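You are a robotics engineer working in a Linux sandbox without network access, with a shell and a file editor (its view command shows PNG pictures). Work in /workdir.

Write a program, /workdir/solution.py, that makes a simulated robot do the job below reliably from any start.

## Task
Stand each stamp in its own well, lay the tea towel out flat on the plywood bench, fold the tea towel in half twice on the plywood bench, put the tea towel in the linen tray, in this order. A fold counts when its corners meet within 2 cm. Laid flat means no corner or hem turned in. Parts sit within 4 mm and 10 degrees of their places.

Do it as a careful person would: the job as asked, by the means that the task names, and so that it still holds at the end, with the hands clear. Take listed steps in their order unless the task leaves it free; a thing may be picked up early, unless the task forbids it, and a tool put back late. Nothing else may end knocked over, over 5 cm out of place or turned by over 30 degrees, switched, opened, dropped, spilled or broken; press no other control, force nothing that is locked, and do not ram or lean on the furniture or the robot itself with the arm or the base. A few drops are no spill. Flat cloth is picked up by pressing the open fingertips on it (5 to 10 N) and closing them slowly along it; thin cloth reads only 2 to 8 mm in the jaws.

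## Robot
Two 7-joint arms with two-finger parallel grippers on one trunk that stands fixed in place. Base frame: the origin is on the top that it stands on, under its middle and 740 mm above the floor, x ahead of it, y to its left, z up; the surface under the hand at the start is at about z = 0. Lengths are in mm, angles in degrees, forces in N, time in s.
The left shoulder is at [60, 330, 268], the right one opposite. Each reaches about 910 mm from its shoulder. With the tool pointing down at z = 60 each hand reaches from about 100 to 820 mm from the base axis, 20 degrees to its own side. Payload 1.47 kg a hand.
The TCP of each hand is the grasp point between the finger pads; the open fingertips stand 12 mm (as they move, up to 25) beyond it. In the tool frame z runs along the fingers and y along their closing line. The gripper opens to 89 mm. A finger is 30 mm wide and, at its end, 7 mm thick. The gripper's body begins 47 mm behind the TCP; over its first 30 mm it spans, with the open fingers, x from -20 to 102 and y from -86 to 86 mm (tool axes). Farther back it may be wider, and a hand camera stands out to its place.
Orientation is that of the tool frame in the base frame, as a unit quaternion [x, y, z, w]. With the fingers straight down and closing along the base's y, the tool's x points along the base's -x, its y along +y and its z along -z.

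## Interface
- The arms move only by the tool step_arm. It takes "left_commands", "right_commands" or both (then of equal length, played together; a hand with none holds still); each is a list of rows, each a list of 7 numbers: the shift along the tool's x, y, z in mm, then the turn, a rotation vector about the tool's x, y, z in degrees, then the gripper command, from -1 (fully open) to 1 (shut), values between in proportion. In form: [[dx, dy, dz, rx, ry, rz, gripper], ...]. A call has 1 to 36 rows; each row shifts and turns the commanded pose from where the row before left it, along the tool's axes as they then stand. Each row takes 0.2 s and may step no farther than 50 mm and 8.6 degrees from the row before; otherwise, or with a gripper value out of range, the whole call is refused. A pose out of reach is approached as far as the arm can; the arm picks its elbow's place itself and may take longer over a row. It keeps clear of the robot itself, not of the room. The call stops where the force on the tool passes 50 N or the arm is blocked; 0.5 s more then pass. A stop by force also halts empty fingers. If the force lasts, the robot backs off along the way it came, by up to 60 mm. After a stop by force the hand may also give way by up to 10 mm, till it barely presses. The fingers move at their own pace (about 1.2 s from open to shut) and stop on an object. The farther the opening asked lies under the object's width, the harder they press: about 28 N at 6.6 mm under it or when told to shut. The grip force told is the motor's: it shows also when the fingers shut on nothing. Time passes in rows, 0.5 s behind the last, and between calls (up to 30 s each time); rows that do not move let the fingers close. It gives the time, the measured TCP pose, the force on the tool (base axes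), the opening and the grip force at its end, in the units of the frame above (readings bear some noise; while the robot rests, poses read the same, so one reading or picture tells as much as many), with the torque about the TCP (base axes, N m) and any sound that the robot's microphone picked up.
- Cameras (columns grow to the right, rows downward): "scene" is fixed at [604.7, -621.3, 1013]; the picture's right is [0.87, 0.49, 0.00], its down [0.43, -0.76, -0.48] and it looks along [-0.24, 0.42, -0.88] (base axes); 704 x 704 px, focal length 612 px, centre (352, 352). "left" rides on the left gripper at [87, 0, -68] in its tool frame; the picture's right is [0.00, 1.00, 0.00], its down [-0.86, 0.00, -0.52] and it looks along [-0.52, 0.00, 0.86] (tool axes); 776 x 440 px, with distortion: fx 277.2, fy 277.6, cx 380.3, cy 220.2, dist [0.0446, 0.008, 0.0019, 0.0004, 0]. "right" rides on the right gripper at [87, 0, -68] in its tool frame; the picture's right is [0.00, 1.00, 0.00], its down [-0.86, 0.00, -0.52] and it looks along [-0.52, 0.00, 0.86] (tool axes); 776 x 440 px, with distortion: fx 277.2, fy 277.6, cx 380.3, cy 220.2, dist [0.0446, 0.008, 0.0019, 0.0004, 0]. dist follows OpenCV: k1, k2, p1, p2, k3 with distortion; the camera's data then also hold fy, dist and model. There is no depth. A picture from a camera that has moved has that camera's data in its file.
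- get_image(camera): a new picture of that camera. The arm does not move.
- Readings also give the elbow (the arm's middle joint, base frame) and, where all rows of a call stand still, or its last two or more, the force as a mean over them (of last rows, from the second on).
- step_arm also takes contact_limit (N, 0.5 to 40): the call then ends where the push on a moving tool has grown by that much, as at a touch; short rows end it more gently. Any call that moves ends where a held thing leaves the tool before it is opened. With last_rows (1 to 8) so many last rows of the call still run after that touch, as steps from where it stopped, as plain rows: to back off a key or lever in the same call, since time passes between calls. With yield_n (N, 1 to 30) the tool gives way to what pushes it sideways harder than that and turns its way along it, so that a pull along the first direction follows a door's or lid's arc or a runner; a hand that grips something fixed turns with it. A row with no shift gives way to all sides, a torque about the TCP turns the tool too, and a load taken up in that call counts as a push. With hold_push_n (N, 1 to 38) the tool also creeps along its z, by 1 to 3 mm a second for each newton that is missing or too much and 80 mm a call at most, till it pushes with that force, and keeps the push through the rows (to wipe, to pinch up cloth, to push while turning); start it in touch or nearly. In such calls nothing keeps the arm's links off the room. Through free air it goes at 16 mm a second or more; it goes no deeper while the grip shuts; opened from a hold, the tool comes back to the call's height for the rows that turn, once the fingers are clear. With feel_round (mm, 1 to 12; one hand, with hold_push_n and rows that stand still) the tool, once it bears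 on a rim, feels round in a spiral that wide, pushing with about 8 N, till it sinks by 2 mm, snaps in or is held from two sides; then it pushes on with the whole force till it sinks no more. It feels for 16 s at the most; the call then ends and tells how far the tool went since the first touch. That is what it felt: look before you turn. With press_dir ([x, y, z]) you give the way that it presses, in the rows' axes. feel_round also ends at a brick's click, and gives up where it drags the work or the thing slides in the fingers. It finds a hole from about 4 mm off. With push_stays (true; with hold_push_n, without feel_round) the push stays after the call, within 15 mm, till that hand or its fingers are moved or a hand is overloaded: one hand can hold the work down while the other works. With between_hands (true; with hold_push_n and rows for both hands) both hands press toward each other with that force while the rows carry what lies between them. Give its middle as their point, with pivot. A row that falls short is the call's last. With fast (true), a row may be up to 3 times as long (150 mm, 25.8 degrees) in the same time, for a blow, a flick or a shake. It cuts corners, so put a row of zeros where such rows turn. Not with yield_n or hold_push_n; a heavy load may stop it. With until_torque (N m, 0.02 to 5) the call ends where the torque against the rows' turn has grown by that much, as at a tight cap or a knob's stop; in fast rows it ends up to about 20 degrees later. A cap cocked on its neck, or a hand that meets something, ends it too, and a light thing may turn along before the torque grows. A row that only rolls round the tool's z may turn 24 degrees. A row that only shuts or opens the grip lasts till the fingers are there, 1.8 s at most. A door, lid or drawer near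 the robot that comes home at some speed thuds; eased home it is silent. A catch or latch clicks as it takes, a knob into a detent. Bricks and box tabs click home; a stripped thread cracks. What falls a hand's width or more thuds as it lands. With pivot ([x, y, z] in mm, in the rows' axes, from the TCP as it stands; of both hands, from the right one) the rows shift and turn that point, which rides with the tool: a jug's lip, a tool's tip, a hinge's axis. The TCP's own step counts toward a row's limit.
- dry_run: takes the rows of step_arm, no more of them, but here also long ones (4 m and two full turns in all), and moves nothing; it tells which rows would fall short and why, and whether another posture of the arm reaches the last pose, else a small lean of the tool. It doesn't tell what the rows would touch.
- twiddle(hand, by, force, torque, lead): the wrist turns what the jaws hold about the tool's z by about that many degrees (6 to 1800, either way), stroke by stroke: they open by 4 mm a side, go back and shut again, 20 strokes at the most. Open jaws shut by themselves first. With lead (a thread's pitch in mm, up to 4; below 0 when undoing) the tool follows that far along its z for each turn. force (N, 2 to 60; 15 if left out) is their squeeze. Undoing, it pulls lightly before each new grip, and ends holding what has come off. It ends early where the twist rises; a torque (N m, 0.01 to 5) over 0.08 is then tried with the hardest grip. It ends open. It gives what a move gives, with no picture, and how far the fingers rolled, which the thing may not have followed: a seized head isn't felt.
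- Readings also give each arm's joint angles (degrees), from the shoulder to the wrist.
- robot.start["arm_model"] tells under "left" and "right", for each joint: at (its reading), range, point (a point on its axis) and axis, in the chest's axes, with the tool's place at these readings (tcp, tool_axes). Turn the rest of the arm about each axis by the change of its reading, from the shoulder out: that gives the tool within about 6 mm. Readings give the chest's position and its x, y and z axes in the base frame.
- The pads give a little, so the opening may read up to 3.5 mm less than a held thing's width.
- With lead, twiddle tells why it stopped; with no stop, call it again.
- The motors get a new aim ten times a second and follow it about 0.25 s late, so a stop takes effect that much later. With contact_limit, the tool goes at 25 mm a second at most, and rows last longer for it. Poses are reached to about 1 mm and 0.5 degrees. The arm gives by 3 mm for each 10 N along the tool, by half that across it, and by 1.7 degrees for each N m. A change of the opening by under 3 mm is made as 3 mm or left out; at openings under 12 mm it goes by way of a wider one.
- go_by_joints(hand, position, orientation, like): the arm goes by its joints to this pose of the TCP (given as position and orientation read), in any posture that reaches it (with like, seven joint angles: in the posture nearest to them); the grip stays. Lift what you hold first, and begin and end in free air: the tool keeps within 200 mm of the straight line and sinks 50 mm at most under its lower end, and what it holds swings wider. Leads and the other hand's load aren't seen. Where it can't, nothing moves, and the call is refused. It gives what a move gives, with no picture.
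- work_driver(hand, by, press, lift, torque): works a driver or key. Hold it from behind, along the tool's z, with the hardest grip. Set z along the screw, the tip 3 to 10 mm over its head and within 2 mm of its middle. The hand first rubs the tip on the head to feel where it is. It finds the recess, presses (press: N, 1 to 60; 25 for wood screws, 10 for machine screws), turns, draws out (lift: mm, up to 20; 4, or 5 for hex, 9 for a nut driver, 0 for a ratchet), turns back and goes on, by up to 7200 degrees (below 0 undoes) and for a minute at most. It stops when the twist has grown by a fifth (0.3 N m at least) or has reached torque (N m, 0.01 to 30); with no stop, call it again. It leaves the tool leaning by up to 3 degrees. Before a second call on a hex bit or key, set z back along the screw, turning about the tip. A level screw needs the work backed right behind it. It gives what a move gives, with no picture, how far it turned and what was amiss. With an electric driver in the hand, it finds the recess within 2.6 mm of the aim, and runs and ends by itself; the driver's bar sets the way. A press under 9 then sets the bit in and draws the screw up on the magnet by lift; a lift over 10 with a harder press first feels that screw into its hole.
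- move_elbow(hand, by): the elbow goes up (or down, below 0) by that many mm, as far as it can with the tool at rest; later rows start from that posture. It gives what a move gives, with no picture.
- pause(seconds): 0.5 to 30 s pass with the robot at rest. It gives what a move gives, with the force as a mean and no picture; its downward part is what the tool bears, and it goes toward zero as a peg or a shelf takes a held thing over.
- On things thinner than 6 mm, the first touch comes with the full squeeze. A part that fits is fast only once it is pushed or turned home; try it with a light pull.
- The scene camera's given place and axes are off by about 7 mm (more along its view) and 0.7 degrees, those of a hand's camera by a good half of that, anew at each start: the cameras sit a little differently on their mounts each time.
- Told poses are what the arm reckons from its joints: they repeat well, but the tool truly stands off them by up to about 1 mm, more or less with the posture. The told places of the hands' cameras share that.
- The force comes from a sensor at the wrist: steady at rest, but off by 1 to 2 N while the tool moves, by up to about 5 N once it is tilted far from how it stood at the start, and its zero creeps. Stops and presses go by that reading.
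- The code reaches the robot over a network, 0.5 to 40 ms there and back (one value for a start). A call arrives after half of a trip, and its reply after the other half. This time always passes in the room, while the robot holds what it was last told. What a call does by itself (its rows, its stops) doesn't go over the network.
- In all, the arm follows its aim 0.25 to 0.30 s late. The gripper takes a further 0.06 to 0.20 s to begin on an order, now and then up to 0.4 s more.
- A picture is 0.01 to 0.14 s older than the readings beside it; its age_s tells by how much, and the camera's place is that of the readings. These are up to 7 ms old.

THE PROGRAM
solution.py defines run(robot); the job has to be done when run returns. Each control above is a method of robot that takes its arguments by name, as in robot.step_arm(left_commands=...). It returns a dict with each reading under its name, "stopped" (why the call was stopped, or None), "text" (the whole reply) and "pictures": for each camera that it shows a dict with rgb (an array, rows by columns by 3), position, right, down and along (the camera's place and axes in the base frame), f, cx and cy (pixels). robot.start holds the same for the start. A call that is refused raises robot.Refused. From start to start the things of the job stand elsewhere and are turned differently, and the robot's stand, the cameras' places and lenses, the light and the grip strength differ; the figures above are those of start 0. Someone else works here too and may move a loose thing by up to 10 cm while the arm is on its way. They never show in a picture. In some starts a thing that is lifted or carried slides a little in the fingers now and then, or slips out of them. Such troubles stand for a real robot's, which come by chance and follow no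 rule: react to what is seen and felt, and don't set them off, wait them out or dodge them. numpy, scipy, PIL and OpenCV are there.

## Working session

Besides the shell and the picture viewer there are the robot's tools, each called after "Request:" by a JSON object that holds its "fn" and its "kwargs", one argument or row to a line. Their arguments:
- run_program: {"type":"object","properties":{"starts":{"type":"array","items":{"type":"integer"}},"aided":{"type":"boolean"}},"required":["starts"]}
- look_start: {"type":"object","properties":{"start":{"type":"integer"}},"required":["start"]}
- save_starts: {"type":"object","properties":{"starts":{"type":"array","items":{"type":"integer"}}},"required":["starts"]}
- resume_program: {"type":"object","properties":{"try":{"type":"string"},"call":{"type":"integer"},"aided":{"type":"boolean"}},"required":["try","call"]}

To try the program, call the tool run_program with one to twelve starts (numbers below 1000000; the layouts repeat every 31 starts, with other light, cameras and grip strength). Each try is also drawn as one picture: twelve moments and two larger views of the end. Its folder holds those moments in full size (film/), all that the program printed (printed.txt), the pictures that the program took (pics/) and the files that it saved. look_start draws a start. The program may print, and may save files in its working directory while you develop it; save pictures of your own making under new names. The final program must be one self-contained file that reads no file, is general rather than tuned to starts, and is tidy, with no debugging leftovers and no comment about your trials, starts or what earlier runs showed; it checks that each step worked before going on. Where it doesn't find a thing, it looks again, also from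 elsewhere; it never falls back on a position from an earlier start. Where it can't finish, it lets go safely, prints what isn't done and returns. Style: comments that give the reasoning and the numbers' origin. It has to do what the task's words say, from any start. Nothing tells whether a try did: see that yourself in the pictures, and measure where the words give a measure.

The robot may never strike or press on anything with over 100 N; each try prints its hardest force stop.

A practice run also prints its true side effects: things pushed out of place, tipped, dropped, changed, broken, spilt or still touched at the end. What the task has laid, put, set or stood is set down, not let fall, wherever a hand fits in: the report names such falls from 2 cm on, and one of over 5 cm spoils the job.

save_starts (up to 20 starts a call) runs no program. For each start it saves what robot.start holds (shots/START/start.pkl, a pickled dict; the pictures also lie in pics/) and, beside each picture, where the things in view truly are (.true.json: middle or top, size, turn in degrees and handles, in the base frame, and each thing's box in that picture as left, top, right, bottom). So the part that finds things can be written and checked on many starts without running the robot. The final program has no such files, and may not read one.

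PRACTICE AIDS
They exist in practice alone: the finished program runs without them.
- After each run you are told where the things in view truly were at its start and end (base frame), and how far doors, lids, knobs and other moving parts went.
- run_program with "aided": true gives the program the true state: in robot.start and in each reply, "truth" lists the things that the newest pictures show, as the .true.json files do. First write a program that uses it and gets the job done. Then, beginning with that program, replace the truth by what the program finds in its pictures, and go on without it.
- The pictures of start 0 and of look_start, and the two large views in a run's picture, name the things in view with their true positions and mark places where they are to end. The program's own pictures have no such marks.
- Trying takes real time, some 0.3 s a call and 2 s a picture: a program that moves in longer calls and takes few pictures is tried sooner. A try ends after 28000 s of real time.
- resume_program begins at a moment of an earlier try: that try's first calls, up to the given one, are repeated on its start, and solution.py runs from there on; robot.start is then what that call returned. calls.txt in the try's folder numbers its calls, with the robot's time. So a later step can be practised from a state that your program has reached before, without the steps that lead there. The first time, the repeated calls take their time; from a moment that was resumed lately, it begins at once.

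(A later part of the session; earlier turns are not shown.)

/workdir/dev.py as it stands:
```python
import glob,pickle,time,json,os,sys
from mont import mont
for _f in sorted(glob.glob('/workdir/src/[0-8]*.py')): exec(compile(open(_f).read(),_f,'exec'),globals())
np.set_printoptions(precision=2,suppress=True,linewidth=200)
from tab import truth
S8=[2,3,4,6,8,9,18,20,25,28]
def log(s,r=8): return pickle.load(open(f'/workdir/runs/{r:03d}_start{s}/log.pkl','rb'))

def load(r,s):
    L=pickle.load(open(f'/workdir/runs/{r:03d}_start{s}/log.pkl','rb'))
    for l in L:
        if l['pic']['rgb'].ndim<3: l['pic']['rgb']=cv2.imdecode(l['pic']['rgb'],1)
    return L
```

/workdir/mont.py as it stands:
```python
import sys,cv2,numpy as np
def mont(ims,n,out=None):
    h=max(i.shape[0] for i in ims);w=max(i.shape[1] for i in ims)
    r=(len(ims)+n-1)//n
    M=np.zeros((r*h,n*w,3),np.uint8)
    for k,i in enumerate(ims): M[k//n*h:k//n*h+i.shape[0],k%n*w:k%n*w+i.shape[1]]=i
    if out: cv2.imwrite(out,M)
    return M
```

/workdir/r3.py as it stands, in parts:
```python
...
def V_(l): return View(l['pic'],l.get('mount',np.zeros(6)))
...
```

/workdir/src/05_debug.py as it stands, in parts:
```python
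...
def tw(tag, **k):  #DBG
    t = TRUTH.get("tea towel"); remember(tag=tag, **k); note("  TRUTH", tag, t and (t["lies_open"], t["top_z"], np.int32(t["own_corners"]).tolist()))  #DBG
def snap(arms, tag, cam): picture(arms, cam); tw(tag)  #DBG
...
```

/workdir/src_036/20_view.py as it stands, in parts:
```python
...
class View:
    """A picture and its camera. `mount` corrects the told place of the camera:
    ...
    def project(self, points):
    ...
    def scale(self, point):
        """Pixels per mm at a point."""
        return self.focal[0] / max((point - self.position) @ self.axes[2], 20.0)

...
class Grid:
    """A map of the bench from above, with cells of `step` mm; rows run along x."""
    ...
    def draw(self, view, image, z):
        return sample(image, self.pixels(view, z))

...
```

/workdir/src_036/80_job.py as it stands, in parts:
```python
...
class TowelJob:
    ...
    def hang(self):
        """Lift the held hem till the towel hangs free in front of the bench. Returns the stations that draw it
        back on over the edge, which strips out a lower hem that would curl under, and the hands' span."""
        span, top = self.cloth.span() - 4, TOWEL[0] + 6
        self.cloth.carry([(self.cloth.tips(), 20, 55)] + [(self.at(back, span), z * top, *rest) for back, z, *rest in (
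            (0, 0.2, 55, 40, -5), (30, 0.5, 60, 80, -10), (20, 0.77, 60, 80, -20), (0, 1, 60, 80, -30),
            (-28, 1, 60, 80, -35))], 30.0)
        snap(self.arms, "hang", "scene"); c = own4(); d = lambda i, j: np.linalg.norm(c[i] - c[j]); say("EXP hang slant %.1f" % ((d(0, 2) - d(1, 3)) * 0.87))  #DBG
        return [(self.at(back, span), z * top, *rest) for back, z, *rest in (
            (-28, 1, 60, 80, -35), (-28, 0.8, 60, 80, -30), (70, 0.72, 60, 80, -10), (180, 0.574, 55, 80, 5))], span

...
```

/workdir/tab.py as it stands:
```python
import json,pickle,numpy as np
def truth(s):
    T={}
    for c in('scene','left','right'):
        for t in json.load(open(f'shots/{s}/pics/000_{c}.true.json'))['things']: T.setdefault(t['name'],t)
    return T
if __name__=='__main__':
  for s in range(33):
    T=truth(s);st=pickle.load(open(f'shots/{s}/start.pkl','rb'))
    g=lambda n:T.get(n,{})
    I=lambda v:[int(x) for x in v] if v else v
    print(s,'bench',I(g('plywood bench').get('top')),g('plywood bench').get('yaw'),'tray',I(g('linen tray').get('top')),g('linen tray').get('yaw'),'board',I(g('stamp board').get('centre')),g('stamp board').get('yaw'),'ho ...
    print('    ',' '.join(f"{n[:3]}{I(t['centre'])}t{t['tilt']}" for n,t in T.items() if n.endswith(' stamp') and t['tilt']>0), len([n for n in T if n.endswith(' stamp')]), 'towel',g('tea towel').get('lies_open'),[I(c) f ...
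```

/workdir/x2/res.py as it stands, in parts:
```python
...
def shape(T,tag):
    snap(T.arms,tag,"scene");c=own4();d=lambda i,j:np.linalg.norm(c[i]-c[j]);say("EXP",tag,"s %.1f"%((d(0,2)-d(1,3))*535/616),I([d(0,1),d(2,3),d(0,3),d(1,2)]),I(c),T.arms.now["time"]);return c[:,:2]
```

```bash
cd /workdir && cat > s2.py <<'E'
from dev import *
# s2.py run start:tag:k:cam ... -> zoomed crops
ims=[];r=int(sys.argv[1])
cache={}
for a in sys.argv[2:]:
    s,tag,k,cam=a.split(':');L=cache.setdefault(s,None) or load(r,int(s));cache[s]=L
    l=[l for l in L if l.get('tag')==tag and l['cam'][0]==cam][int(k)];im=l['pic']['rgb'][...,::-1];v=View(l['pic'],l.get('mount',np.zeros(6)));t=l['truth'].get('tea towel')
    c=np.array(t['own_corners'],float);p=v.project(c);m=np.int32(v.project(np.array(t['centre'],float)[None])[0]*0.6+0.4*np.median(p,0));w=int(160*v.scale(np.array(t['centre'],float)))
    M=np.array([[240/w,0,240-m[0]*240/w],[0,240/w,200-m[1]*240/w]]);im=cv2.warpAffine(np.ascontiguousarray(im),M,(480,400),flags=cv2.INTER_CUBIC)
    if cam!='s':
        for i,q in enumerate(p@M[:,:2].T+M[:,2]): cv2.circle(im,tuple(np.int32(q).tolist()),2,(0,0,255),-1)
    cv2.putText(im,a,(3,14),0,.5,(255,0,0));ims.append(im)
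mont(ims,4,'v/a.jpg')
E
python3 s2.py 36 124:folded:1:s 136:folded:1:s 127:folded:1:s 128:folded:1:s 126:folded:1:s 145:folded:1:s 137:folded:1:s 147:folded:1:s 128:F2:0:l 126:F2:0:l 124:F2:0:l 137:F2:0:l
```

```text
(no output)
```

View /workdir/v/a.jpg

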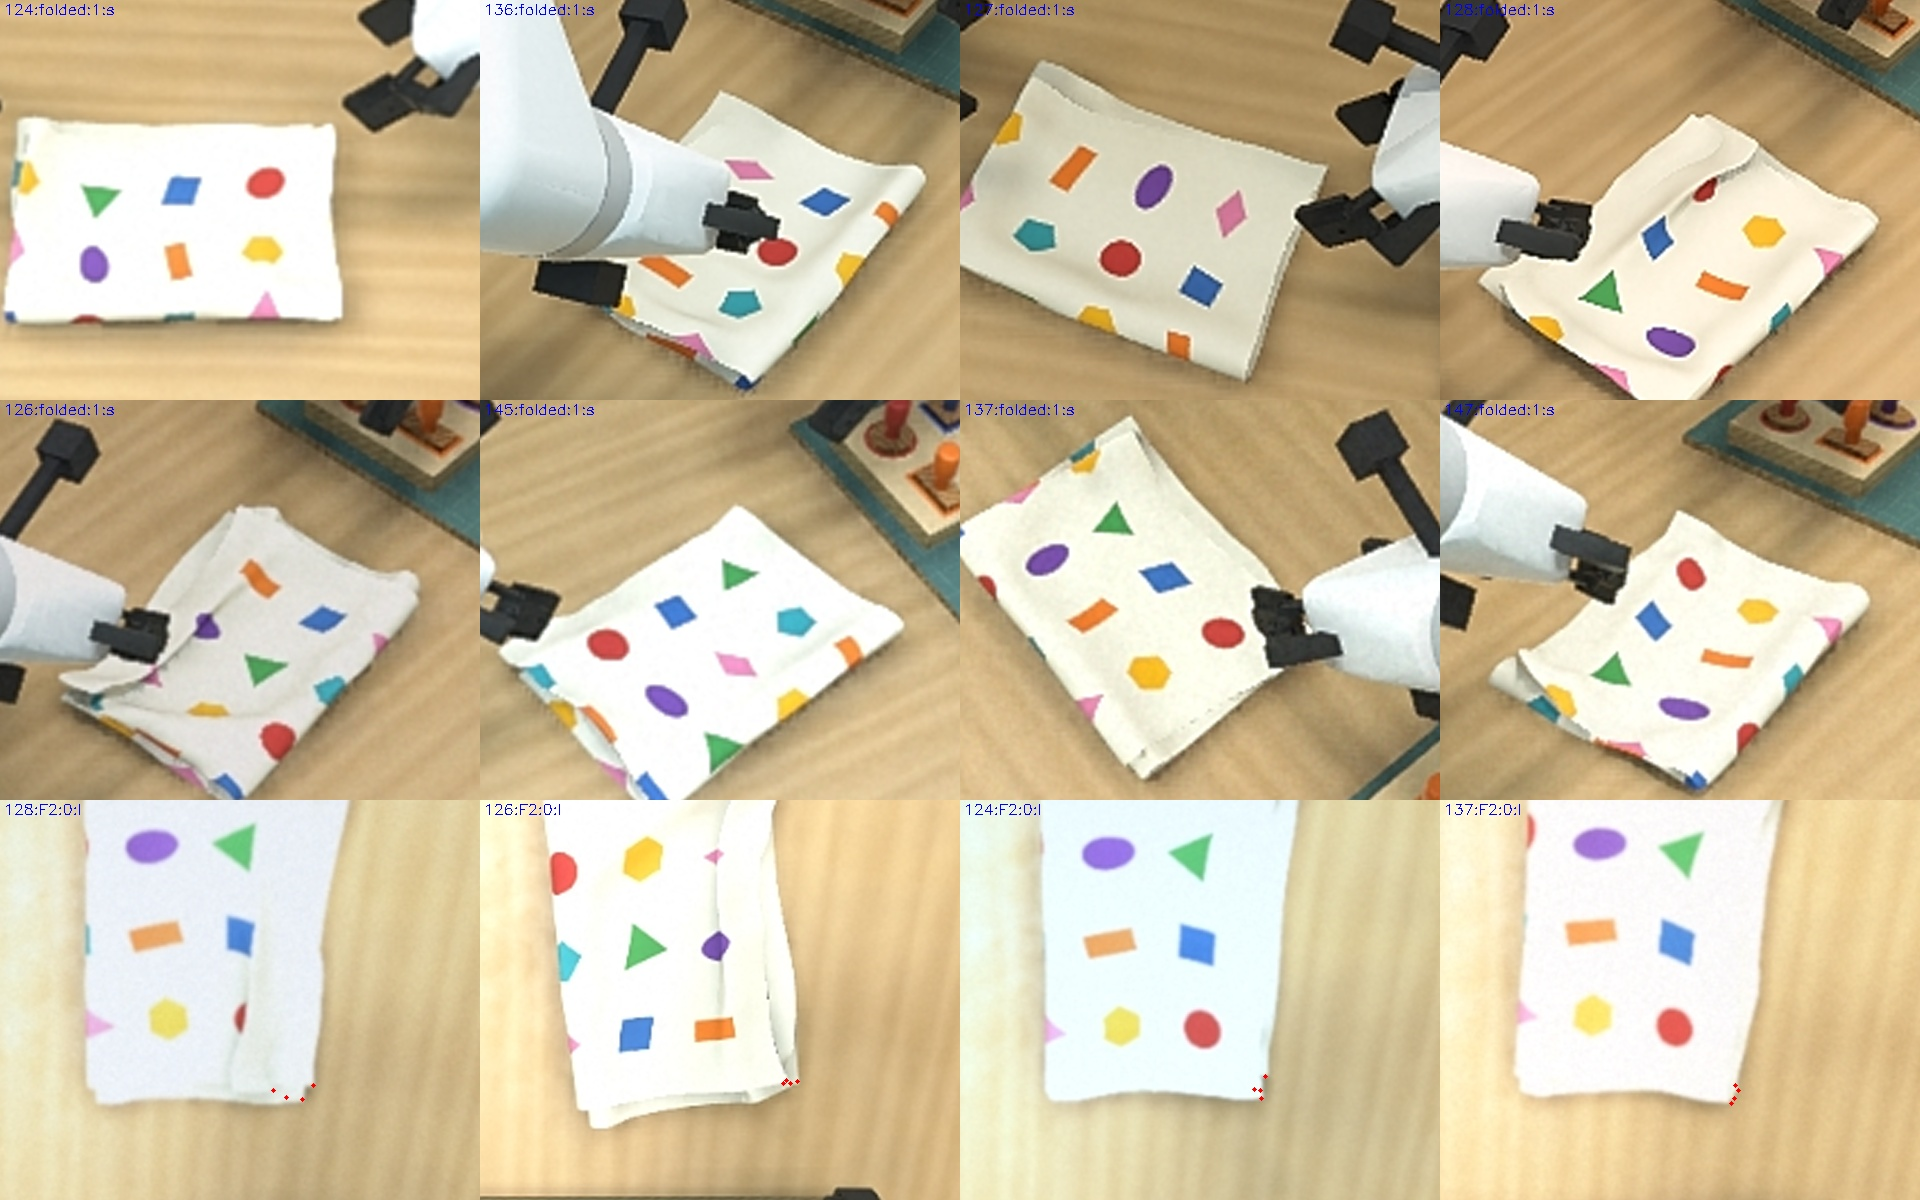

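```bash
cd /workdir && for d in runs/035_start* runs/036_start*; do echo $d $(grep -h "EXP slant\|EXP hang slant\|EXP F1 left\|EXP lay " $d/notes.txt | sed '/F1 left/q' | sed -e 's/EXP slant \([^ ]*\) true \([^ ]*\) \([^ ]*\).*/S \1\/\2/' -e 's/EXP hang slant/H/' -e 's/EXP lay \([^ ]*\) [a-z]* \([^ ]*\) \([^ ]*\).*/L \1 \2 \3/' -e 's/EXP F1//'); done | cut -c1-260; grep -n "def square_up" -A26 src_035/80_job.py | cut -c1-170 | grep -v DBG
```

```text
runs/035_start13 H 22.7 S 22.8/20.2 S -10.6/-14.6 H 2.8 L 11 -15 [-11,-19] left [8,-3,0] right [-1,-1,1]
runs/035_start14 H 31.8 S 27.9/25.7 S 4.0/-4.6 H 10.9 L 11 -2 [21,-23] L -1 -16 [-5,-26] left [5,-7,5] right [-14,-4,1]
runs/035_start18 H 25.7 S 22.4/25.3 S -11.6/-13.6 H 8.7 L 11 -15 [-24,-5] H -27.6
runs/035_start19 H 27.4 S 28.4/23.8 S -5.2/-15.5 H 10.7 L 11 -10 [9,-26] left [9,-7,0] right [-4,-4,1]
runs/035_start2 H 26.9 S 25.7/21.6 S 1.8/-6.8 S 1.8/-0.6 H 5.4 L 11 -11 [-4,-18] left [12,-2,-1] right [-2,-6,1]
runs/035_start20 H 16.6 S 17.5/14.8 S -2.6/-8.5 H 2.9 L 11 -21 [-18,-23] L 18 -13 [-11,-15] H -12.0
runs/035_start21 H 14.4 S 21.8/21.3 S -12.0/-19.0 H 7.5 L 11 -14 [-7,-21] left [12,-6,4] right [-3,-6,0]
runs/035_start24
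runs/035_start27 H 16.5 S 21.2/17.3 S -12.5/-19.6 H 8.6 L 11 -14 [-3,-24] left [7,-6,1] right [-7,-7,0]
runs/035_start4 H 16.5 S 21.4/21.3 S 0.0/-4.5 H 2.5 L 11 -11 [-18,-3] left [0,5,2] right [11,2,2]
runs/035_start6 H 32.6 S 18.6/22.1 S -6.0/-6.0 H 7.8 L 11 -15 [-11,-19] left [15,-2,-7] right [-1,-5,1]
runs/035_start7 H 17.7 S 24.4/22.0 S -6.2/-14.0 H 8.8 L 11 -13 [-3,-21] left [14,-8,3] right [-5,-7,0]
runs/036_start124 H 22.3 S 23.6/17.5 S -1.0/-8.7 H 4.6 L [0,0] [-2,-5] 712.3 left [-1,-5,2] right [-12,-3,3]
runs/036_start125 H 27.2 S 27.4/28.6 S -7.3/-5.2 H 8.2 L [0,0] [2,-5] 569.5 L [-2,4] [1,-2] 577.3 left [5,4,1] right [3,5,1]
runs/036_start126 H 32.0 S 26.9/20.6 S -9.0/-11.3 H 12.1 L [0,0] [6,10] 628.4 L [-5,-8] [9,4] 636.1 L [-12,-11] [6,2] 643.7 L [-17,-13] [1,1] 651.4 left [-4,-10,4] right [1,-7,11]
runs/036_start127 H 22.6 S 24.9/23.4 S -4.3/-4.3 H 3.6 L [0,0] [-4,7] 575.5 L [3,-6] [-4,3] 583.4 left [-1,-5,2] right [0,-8,1]
runs/036_start128 H 30.1 H 20.1 S 25.4/22.0 S -3.2/-7.6 H 13.4 L [0,0] [8,-5] 743.4 L [-7,4] [7,-3] 752.2 L [-12,7] [-1,-1] 759.9 left [0,11,2] right [3,13,1]
runs/036_start130 H 11.0
runs/036_start131 H 35.7 S 21.7/35.6 S 2.0/14.6 H 27.3 L [0,0] [9,14] 636.7 L [-7,-11] [7,8] 645.8 L [-13,-18] [-4,3] 653.6 left [-3,-25,10] right [0,-22,0]
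runs/036_start136 H 23.5 S 23.1/25.1 S -1.1/-5.1 H 3.4 L [0,0] [5,9] 598.5 L [-4,-7] [4,5] 606.4 left [6,-2,3] right [11,-2,1]
runs/036_start137 H 25.0 S 26.0/22.7 S -2.6/-7.1 H 8.9 L [0,0] [-1,-4] 647.9 left [3,0,1] right [-3,2,2]
runs/036_start145 H 19.4 S 25.8/19.2 S -0.1/-8.1 H 8.3 L [0,0] [-8,-7] 628.7 L [6,5] [-5,-3] 639.0 L [10,8] [-2,-2] 646.9 left [-1,8,2] right [0,6,2]
runs/036_start147 H 36.3 H 18.8 S 23.5/27.8 S -1.0/0.5 H 5.2 L [0,0] [13,-3] 656.4 L [-11,2] [5,-2] 664.3 left [-5,6,-3] right [-9,3,6]
runs/036_start151 H 16.6 S 27.8/20.0 S -3.9/-10.7 H 12.3 L [0,0] [0,-7] 631.7 L [0,5] [0,-4] 640.6 left [1,7,8] right [2,7,1]
246:    def square_up(self, seen, far, near):
247-        """Woven cloth keeps a slant that it was once pulled into, and then no fold brings its corners together.
248-        Drawing out the shorter diagonal takes the slant away. Returns a new sighting, and the far corners."""
249-        short = None
250-        for _ in range(2):
251-            diagonals = np.array([(far[0], near[1]), (near[0], far[1])])
252-            lengths = np.linalg.norm(diagonals[:, 0] - diagonals[:, 1], axis=1)
253-            short = lengths.argmin() if short is None else short
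254-            slant = (lengths[1 - short] - lengths[short]) * np.linalg.norm(TOWEL) / (2 * TOWEL[1])
255-            c = own4(); d = lambda i, j: np.linalg.norm(c[i] - c[j]); say("EXP slant %.1f true %.1f" % (slant, (d(0, 2) - d(1, 3)) * 0.87), I([d(0, 1), d(2, 3), d(0, 
256-            if slant < SQUARE or self.squared:
257-                break
258-            ends = diagonals[short]
259-            way = unit(ends[0] - ends[1])
260-            # The pads stand just inside the corners, or as far in as the hand needs to keep clear of the robot.
261-            points = {hand: end - SIDE[hand] * way * max(X["inset"], (165 - end[0]) / abs(way[0])) for hand, end in zip(SIDE, ends)}
262-            # The wrists give by 7 mm. Part of the rest only makes wrinkles, which come out again.
263-            self.cloth.slide(points, None, 20.0, 1, [[0, 0, 0, 9 + X["gain"] * min(slant, 28)]], seen.shapes, 7)
264-            seen = self.look()
265-            far, near = self.pattern.corners(seen)
266-        self.squared = True
267-        return seen, far
268-
269-    def spread(self):
270-        """Work on the towel till it lies flat. Returns the sighting that shows it so, and its far and near corners."""
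271-        self.clear_lane()
272-        for _ in range(16):
```

```bash
cd /workdir && python3 s2.py 36 137:held:-1:s 137:laid:-1:s 137:overtray:0:l 137:T:0:r 147:held:-1:s 147:laid:-1:s 147:overtray:0:l 147:T:0:r 124:T:0:r 136:T:0:r 127:T:0:r 131:T:0:r 2>&1 | tail -3; for s in 124 136 127 131 125 145 137 147 151; do echo $s; grep -A100 "EXP F2seen" runs/036_start$s/notes.txt | grep "EXP jaws\|EXP out\|EXP laid\|EXP T " | cut -c1-150; done
```

```text
    l=[l for l in L if l.get('tag')==tag and l['cam'][0]==cam][int(k)];im=l['pic']['rgb'][...,::-1];v=View(l['pic'],l.get('mount',np.zeros(6)));t=l['truth'].get('tea towel')
      ~~~~~~~~~~~~~~~~~~~~~~~~~~~~~~~~~~~~~~~~~~~~~~~~~~~~~~~~^^^^^^^^
IndexError: list index out of range
124
EXP out 4 4 [[0,0],[0,0]] true [[1,-2],[1,160]]
EXP jaws l 4.4 [[5,4,-32],[-12,3,-35],[-1,2,-28],[0,1,-32]]
EXP jaws r 8.0 []
EXP laid [19, 5, 6, 13, 7, 14]
136
EXP out 6 7 [[0,2],[2,1]] true [[1,2],[-9,150]]
EXP jaws l 4.4 [[4,5,-45],[-6,5,-28],[-4,2,-37],[1,3,-33]]
EXP jaws r 10.0 []
EXP laid [18, 5, 11, 9, 10, 7]
EXP T D [-6,4,-3] A [-1,7,1] B [-11,-8,4] MAX 18
127
EXP out 6 7 [[-4,4],[0,3]] true [[0,0],[-4,152]]
EXP jaws l 4.8 [[-6,7,-50],[-5,5,-31],[-8,3,-43],[-8,4,-37]]
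EXP jaws r 4.8 []
EXP laid [19, 7, 13, 13, 6, 7]
EXP T D [4,5,-2] A [-4,10,3] B [-2,-8,7] MAX 19
131
EXP out 4 6 [[-2,0],[-3,0]] true [[-6,4],[-16,150]]
EXP jaws l 5.2 [[-12,2,-65],[-9,3,-39],[-14,-24,-47],[-22,3,-30]]
EXP jaws r 4.4 []
EXP laid [26, 34, 36, 27, 31, 16]
EXP T D [9,23,-11] A [-9,19,28] B [9,2,8] MAX 43
125
EXP out 6 6 [[-3,4],[1,4]] true [[-3,4],[0,143]]
EXP jaws l 4.4 [[7,3,-25],[-1,2,-18],[-10,5,-31],[-8,4,-33]]
EXP jaws r 7.6 []
EXP laid [9, 2, 19, 16, 18, 17]
EXP T D [-8,-5,-1] A [-14,9,2] B [-18,4,4] MAX 18
145
EXP out 5 7 [[-4,6],[2,5]] true [[1,3],[-7,146]]
EXP jaws l 4.4 [[-2,3,-31],[-4,2,-20],[-2,4,-29],[-4,3,-29]]
EXP jaws r 8.5 []
EXP laid [12, 4, 3, 11, 3, 9]
EXP T D [3,-11,-1] A [-1,-4,4] B [-4,-4,6] MAX 12
137
EXP out 6 7 [[-5,2],[-2,1]] true [[-3,2],[-4,157]]
EXP jaws l 3.2 [[-3,3,-24],[-8,2,-30],[-14,2,-33],[-9,-20,-17]]
EXP jaws r 3.6 []
EXP laid [7, 210, 216, 9, 16, 215]
EXP T D [-129,-190,54] A [3,0,1] B [5,-6,7] MAX 237
147
EXP out 4 5 [[-2,3],[3,4]] true [[4,-6],[4,138]]
EXP jaws l 4.4 [[11,4,-29],[7,4,-26],[2,2,-25],[11,2,-11]]
EXP jaws r 5.6 []
EXP laid [6, 17, 17, 5, 11, 15]
EXP T D [13,-18,7] A [4,-3,3] B [6,-4,11] MAX 23
151
EXP out 5 5 [[-2,3],[2,3]] true [[-2,4],[3,148]]
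EXP jaws l 4.8 [[9,3,-33],[5,2,-22],[-4,5,-32],[-1,4,-31]]
EXP jaws r 7.1 []
```

```bash
cd /workdir && python3 s2.py 36 137:held:-1:s 137:laid:-1:s 137:overtray:0:l 137:T:0:r 131:held:-1:s 131:laid:-1:s 147:laid:-1:s 147:T:0:r 125:T:0:r 136:T:0:r 127:T:0:r 131:T:0:r 2>&1 | tail -3; grep -B14 -A6 "TROUBLE 2" runs/036_start151/notes.txt | head -40 | cut -c1-260; grep -B12 -A3 "TROUBLE 0" runs/036_start130/notes.txt | cut -c1-250
```

```text
EXP out 5 5 [[-2,3],[2,3]] true [[-2,4],[3,148]]
     t 857.2 #432 l[678.0, 125.7, 86.3, -180.1, 0.0, 55.0] w74.8 F[-0.8, 0.1, 0.8] E[309, 373, 424] r[677.9, -55.1, 86.1, -179.9, 0.0, -54.9] w76.8 F[0.5, -0.5, -0.2] E[305, -271, 425] 
     t 861.5 #433 l[677.9, 125.6, -4.7, -180.1, 0.0, 55.0] w74.8 F[-0.7, 0.2, 0.7] E[335, 374, 372] r[678.0, -55.0, -5.1, -180.0, 0.1, -54.9] w76.8 F[3.1, -0.5, -0.9] E[332, -269, 374] 
     t 863.6 #434 l[678.0, 77.4, -4.7, -180.1, 0.0, 55.0] w74.8 F[-0.9, 0.2, 0.8] E[340, 353, 367] r[678.0, -6.7, -4.7, -180.0, 0.0, -54.9] w76.8 F[0.9, -0.1, -0.4] E[329, -252, 365] 
     t 866.8 #435 l[678.0, 102.8, 15.1, -180.0, -0.1, 55.1] w4.8 F[-1.2, -4.7, 6.0] E[331, 365, 383] r[678.0, -32.4, 14.8, -180.0, 0.1, -55.1] w7.1 F[1.8, 3.6, 3.9] E[326, -260, 383] 
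     t 867.6 #436 l[678.0, 102.0, 15.9, -179.9, -0.1, 55.2] w4.8 F[-1.1, -4.9, 5.9] E[331, 365, 383] r[678.1, -31.8, 15.4, -180.0, 0.1, -55.2] w7.1 F[1.9, 3.5, 4.0] E[326, -260, 383] 
     pic 90 scene
  TRUTH held (0.26, 25.0, [[687, 107, 23], [683, 99, 16], [674, 105, 24], [677, 105, 23]])
EXP jaws l 4.8 [[9,3,-33],[5,2,-22],[-4,5,-32],[-1,4,-31]]
EXP jaws r 7.1 []
EXP hold [4.8, 7.1]
     elbow left 46 [331.8, 365.1, 383.0] [331.9, 344.0, 389.0] [ 0.  -2.2  2.2 -0.  -0.1  0.3  0. ] 868.7
     t 876.5 #439 l[397.2, -176.6, 267.9, -249.8, 41.9, 31.4] w3.9 F[-2.3, -4.4, 1.0] E[183, 281, 535] r[348.9, -295.5, 267.8, -154.5, 42.0, -31.3] w5.3 F[2.3, 3.6, -0.9] E[-113, -330, 510] 
     t 877.5 #440 l[387.1, -192.9, 265.9, -250.9, 41.6, 31.8] w3.9 F[-1.3, -0.8, 0.4] E[190, 275, 530] r[338.9, -308.2, 264.8, -155.3, 41.4, -31.4] w5.3 F[1.2, -0.2, -1.1] E[-120, -322, 505] stopped in row 3 (right hand): the arm was blocked (forearm on someth
TROUBLE 2 stopped in row 3 (right hand): the arm was blocked (forearm on something outside); the commanded pose is now the measure 877.5
     pic 91 scene
  TRUTH trouble (0.06, 278.0, [[393, -192, 278], [389, -198, 269], [387, -183, 268], [389, -186, 270]])
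     t 881.2 #442 l[376.0, -191.3, 365.9, -269.5, 50.8, -7.6] w3.9 F[-1.7, -1.6, 0.7] E[73, 290, 563] r[342.8, -309.6, 366.0, -90.5, 50.7, 7.6] w5.3 F[1.8, 1.0, -1.2] E[-102, -380, 512] 
     t 886.0 #443 l[507.3, 91.4, 366.1, -269.5, 50.8, -7.6] w3.9 F[-1.8, -1.9, 0.7] E[54, 318, 565] r[473.7, -26.8, 365.8, -90.5, 50.7, 7.6] w5.3 F[1.8, 1.2, -0.7] E[42, -343, 564] 
     t 888.8 #444 l[440.8, 91.5, 191.2, -254.7, 49.0, 11.7] w3.9 F[-1.6, -1.6, 0.7] E[84, 318, 564] r[407.4, -27.0, 190.9, -105.2, 49.0, -11.5] w5.3 F[1.9, 1.3, -0.9] E[74, -325, 565] 
     t 891.2 #445 l[381.0, 91.6, 51.0, -254.7, 49.1, 11.7] w3.9 F[-1.3, -2.3, 1.4] E[156, 311, 549] r[347.3, -27.0, 50.6, -105.2, 49.0, -11.5] w5.3 F[1.9, 1.8, 0.3] E[142, -277, 550] 
--
     t 905.0 #449 r[380.1, -429.9, 380.4, -200.0, 0.1, -0.0] w88.8 F[0.4, 0.5, -0.3] E[-22, -310, 553] 
     elbow left -71 [-22.0, 280.8, 550.0] [-16.8, 308.9, 555.0] [ 0.  -0.2  0.3 -0.1 -0.1  0.   0. ] 906.1
     t 908.1 #451 l[504.1, 77.0, 340.0, -270.0, 15.9, 0.0] w88.8 F[-0.6, -0.1, 0.7] E[112, 309, 560] 
     pic 92 left
  TRUTH F2 (0.17, 46.0, [[418, 104, 39], [426, 89, 19], [395, 109, 30], [404, 108, 31]])
     t 910.9 #453 l[504.2, -73.0, 340.1, -270.0, 16.0, 0.0] w88.8 F[-1.1, -0.1, 0.7] E[182, 270, 532] 
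     pic 93 left
  TRUTH F2 (0.17, 46.0, [[418, 104, 39], [426, 89, 19], [395, 109, 30], [404, 108, 31]])
     t 914.0 #455 l[504.1, 175.0, 340.0, -270.0, 16.0, 0.0] w88.8 F[-0.9, 0.0, 0.5] E[85, 319, 564] 
     pic 94 left
  TRUTH F2 (0.17, 46.0, [[418, 104, 39], [426, 89, 19], [395, 109, 30], [404, 108, 31]])
     t 916.6 #457 l[504.1, 76.9, 340.1, -270.0, 15.9, 0.0] w88.8 F[-1.1, 0.2, 0.8] E[111, 309, 560] 
     pic 95 left
  TRUTH F2 (0.17, 46.0, [[418, 104, 39], [426, 89, 19], [395, 109, 30], [404, 108, 31]])
TROUBLE 2 the tea towel wasn't found 916.6
     pic 96 scene
  TRUTH trouble (0.17, 46.0, [[418, 104, 39], [426, 89, 19], [395, 109, 30], [404, 108, 31]])
     t 920.5 #460 l[399.9, 220.0, 300.2, -240.0, 0.0, -0.0] w88.8 F[-1.0, 0.0, 0.6] E[-15, 319, 556] 
EXP out 19 21 [[1,1],[-1,0]] true [[1,-2],[1,0]]
     t 570.0 #296 l[577.6, 105.7, 85.9, -180.1, 0.0, 55.0] w75.2 F[0.1, -0.3, 0.2] E[255, 324, 491] r[577.5, -235.4, 85.9, -180.1, -0.0, -55.0] w75.5 F[-0.6, 0.1, 0.3] E[252, -378, 491] 
     t 574.4 #297 l[577.5, 105.5, -4.9, -180.0, -0.0, 55.0] w75.2 F[1.1, -0.5, 1.2] E[299, 324, 444] r[577.5, -235.4, -4.9, -180.0, -0.1, -55.0] w75.5 F[0.7, -0.4, 1.3] E[293, -388, 444] 
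     t 576.4 #298 l[577.4, 65.5, -4.8, -180.1, -0.0, 55.0] w75.2 F[2.4, -0.1, 0.3] E[301, 310, 439] r[577.3, -195.4, -4.9, -180.0, -0.1, -55.0] w75.5 F[1.5, 1.2, 0.3] E[295, -374, 445] 
     t 580.1 #299 l[577.4, 91.8, 14.0, -180.0, -0.0, 55.0] w11.5 F[0.5, -0.7, 1.1] E[291, 316, 455] r[577.4, -221.9, 13.9, -180.0, 0.0, -55.0] w1.6 F[-0.2, -0.3, 0.2] E[284, -383, 456] 
     t 580.9 #300 l[577.4, 91.7, 13.9, -180.0, -0.0, 55.1] w11.5 F[0.5, -0.7, 0.8] E[291, 316, 455] r[577.2, -222.0, 13.7, -180.0, 0.0, -55.0] w1.6 F[-0.3, 0.1, 0.7] E[284, -383, 456] 
     pic 63 scene
  TRUTH held (0.8, 19.0, [[299, -251, 1], [585, -212, 6], [568, 93, 8], [340, 51, 1]])
EXP jaws l 11.5 [[-9,-6,-22]]
EXP jaws r 1.6 [[8,1,-12]]
EXP hold [11.5, 1.6]
     t 586.8 #302 l[524.3, 90.9, 220.7, -259.3, 59.0, 4.3] w0.0 F[0.1, -0.4, 0.1] E[139, 325, 555] r[523.9, -222.3, 220.3, -101.0, 59.3, -4.7] w1.6 F[-0.5, -0.6, -0.6] E[142, -353, 552] stopped in row 27 (left hand): the held thing left the tool; the
TROUBLE 0 stopped in row 27 (left hand): the held thing left the tool; the commanded pose is now the measured one 586.8
     pic 64 scene
  TRUTH trouble (0.59, 221.0, [[303, -252, 1], [526, -207, 221], [579, -17, 6], [341, 52, 2]])
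     t 588.3 #304 l[526.3, 88.8, 223.8, -254.8, 49.0, 11.6] w0.0 F[0.0, -0.3, 0.3] E[145, 322, 553] r[526.0, -219.9, 224.0, -105.3, 49.0, -11.7] w1.6 F[-0.3, -0.4, -0.4] E[142, -349, 554] 
```

View /workdir/v/a.jpg

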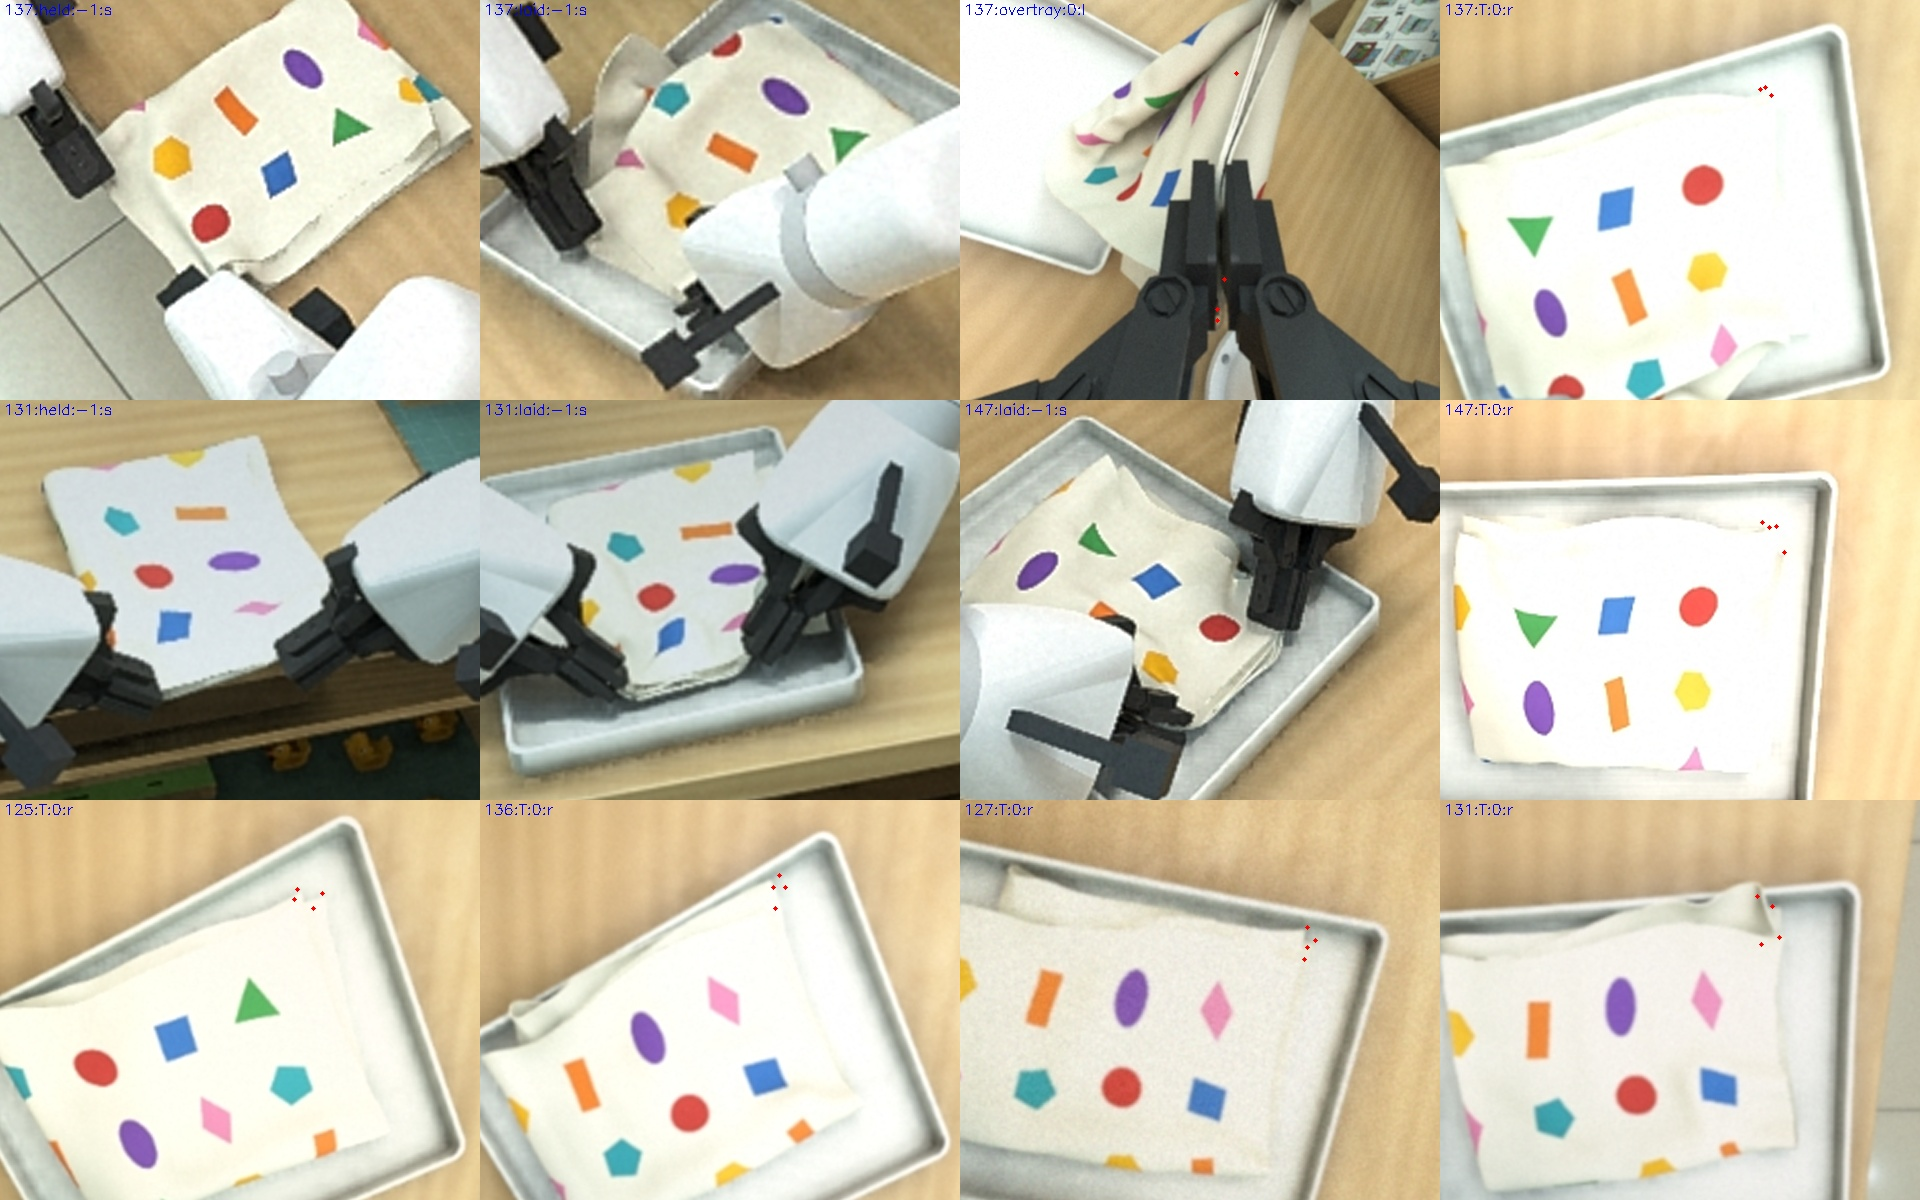

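```bash
cd /workdir && cat > s3.py <<'E'
from r3 import *
ims=[];r=int(sys.argv[1]);tag=sys.argv[2];k=int(sys.argv[3]);H=int(sys.argv[4])
for s in map(int,sys.argv[5:]):
    L=load(r,s);l=[l for l in L if l.get('tag')==tag]
    if not l: continue
    l=l[k];t=l['truth']['tea towel'];m=np.array(t['centre'][:2]);G=Grid(m-H,m+H,2*H/470)
    v=V_(l);im=G.draw(v,v.rgb,5.);g=im.mean(-1,keepdims=True);im=np.clip(im+2.0*(im-cv2.GaussianBlur(im,(0,0),6))-25,0,255);im=np.ascontiguousarray(np.uint8(im)[::-1,::-1,::-1])
    def P(c): p=(np.array(c[:2])-G.low)/G.step;return int(im.shape[1]-1-p[1]),int(im.shape[0]-1-p[0])
    for i,c in enumerate(t['own_corners']): cv2.circle(im,P(c),2,(0,0,255),-1)
    cv2.line(im,(10,460),(10+int(20/G.step),460),(255,0,0),3);cv2.putText(im,'%s/%s'%(r,s),(3,14),0,.5,(255,0,0));ims.append(im)
mont(ims,4,'v/a.jpg')
E
python3 s3.py 36 F2 0 145 124 136 127 131 125 151 128 126 145 137 147
```

```text
(no output)
```

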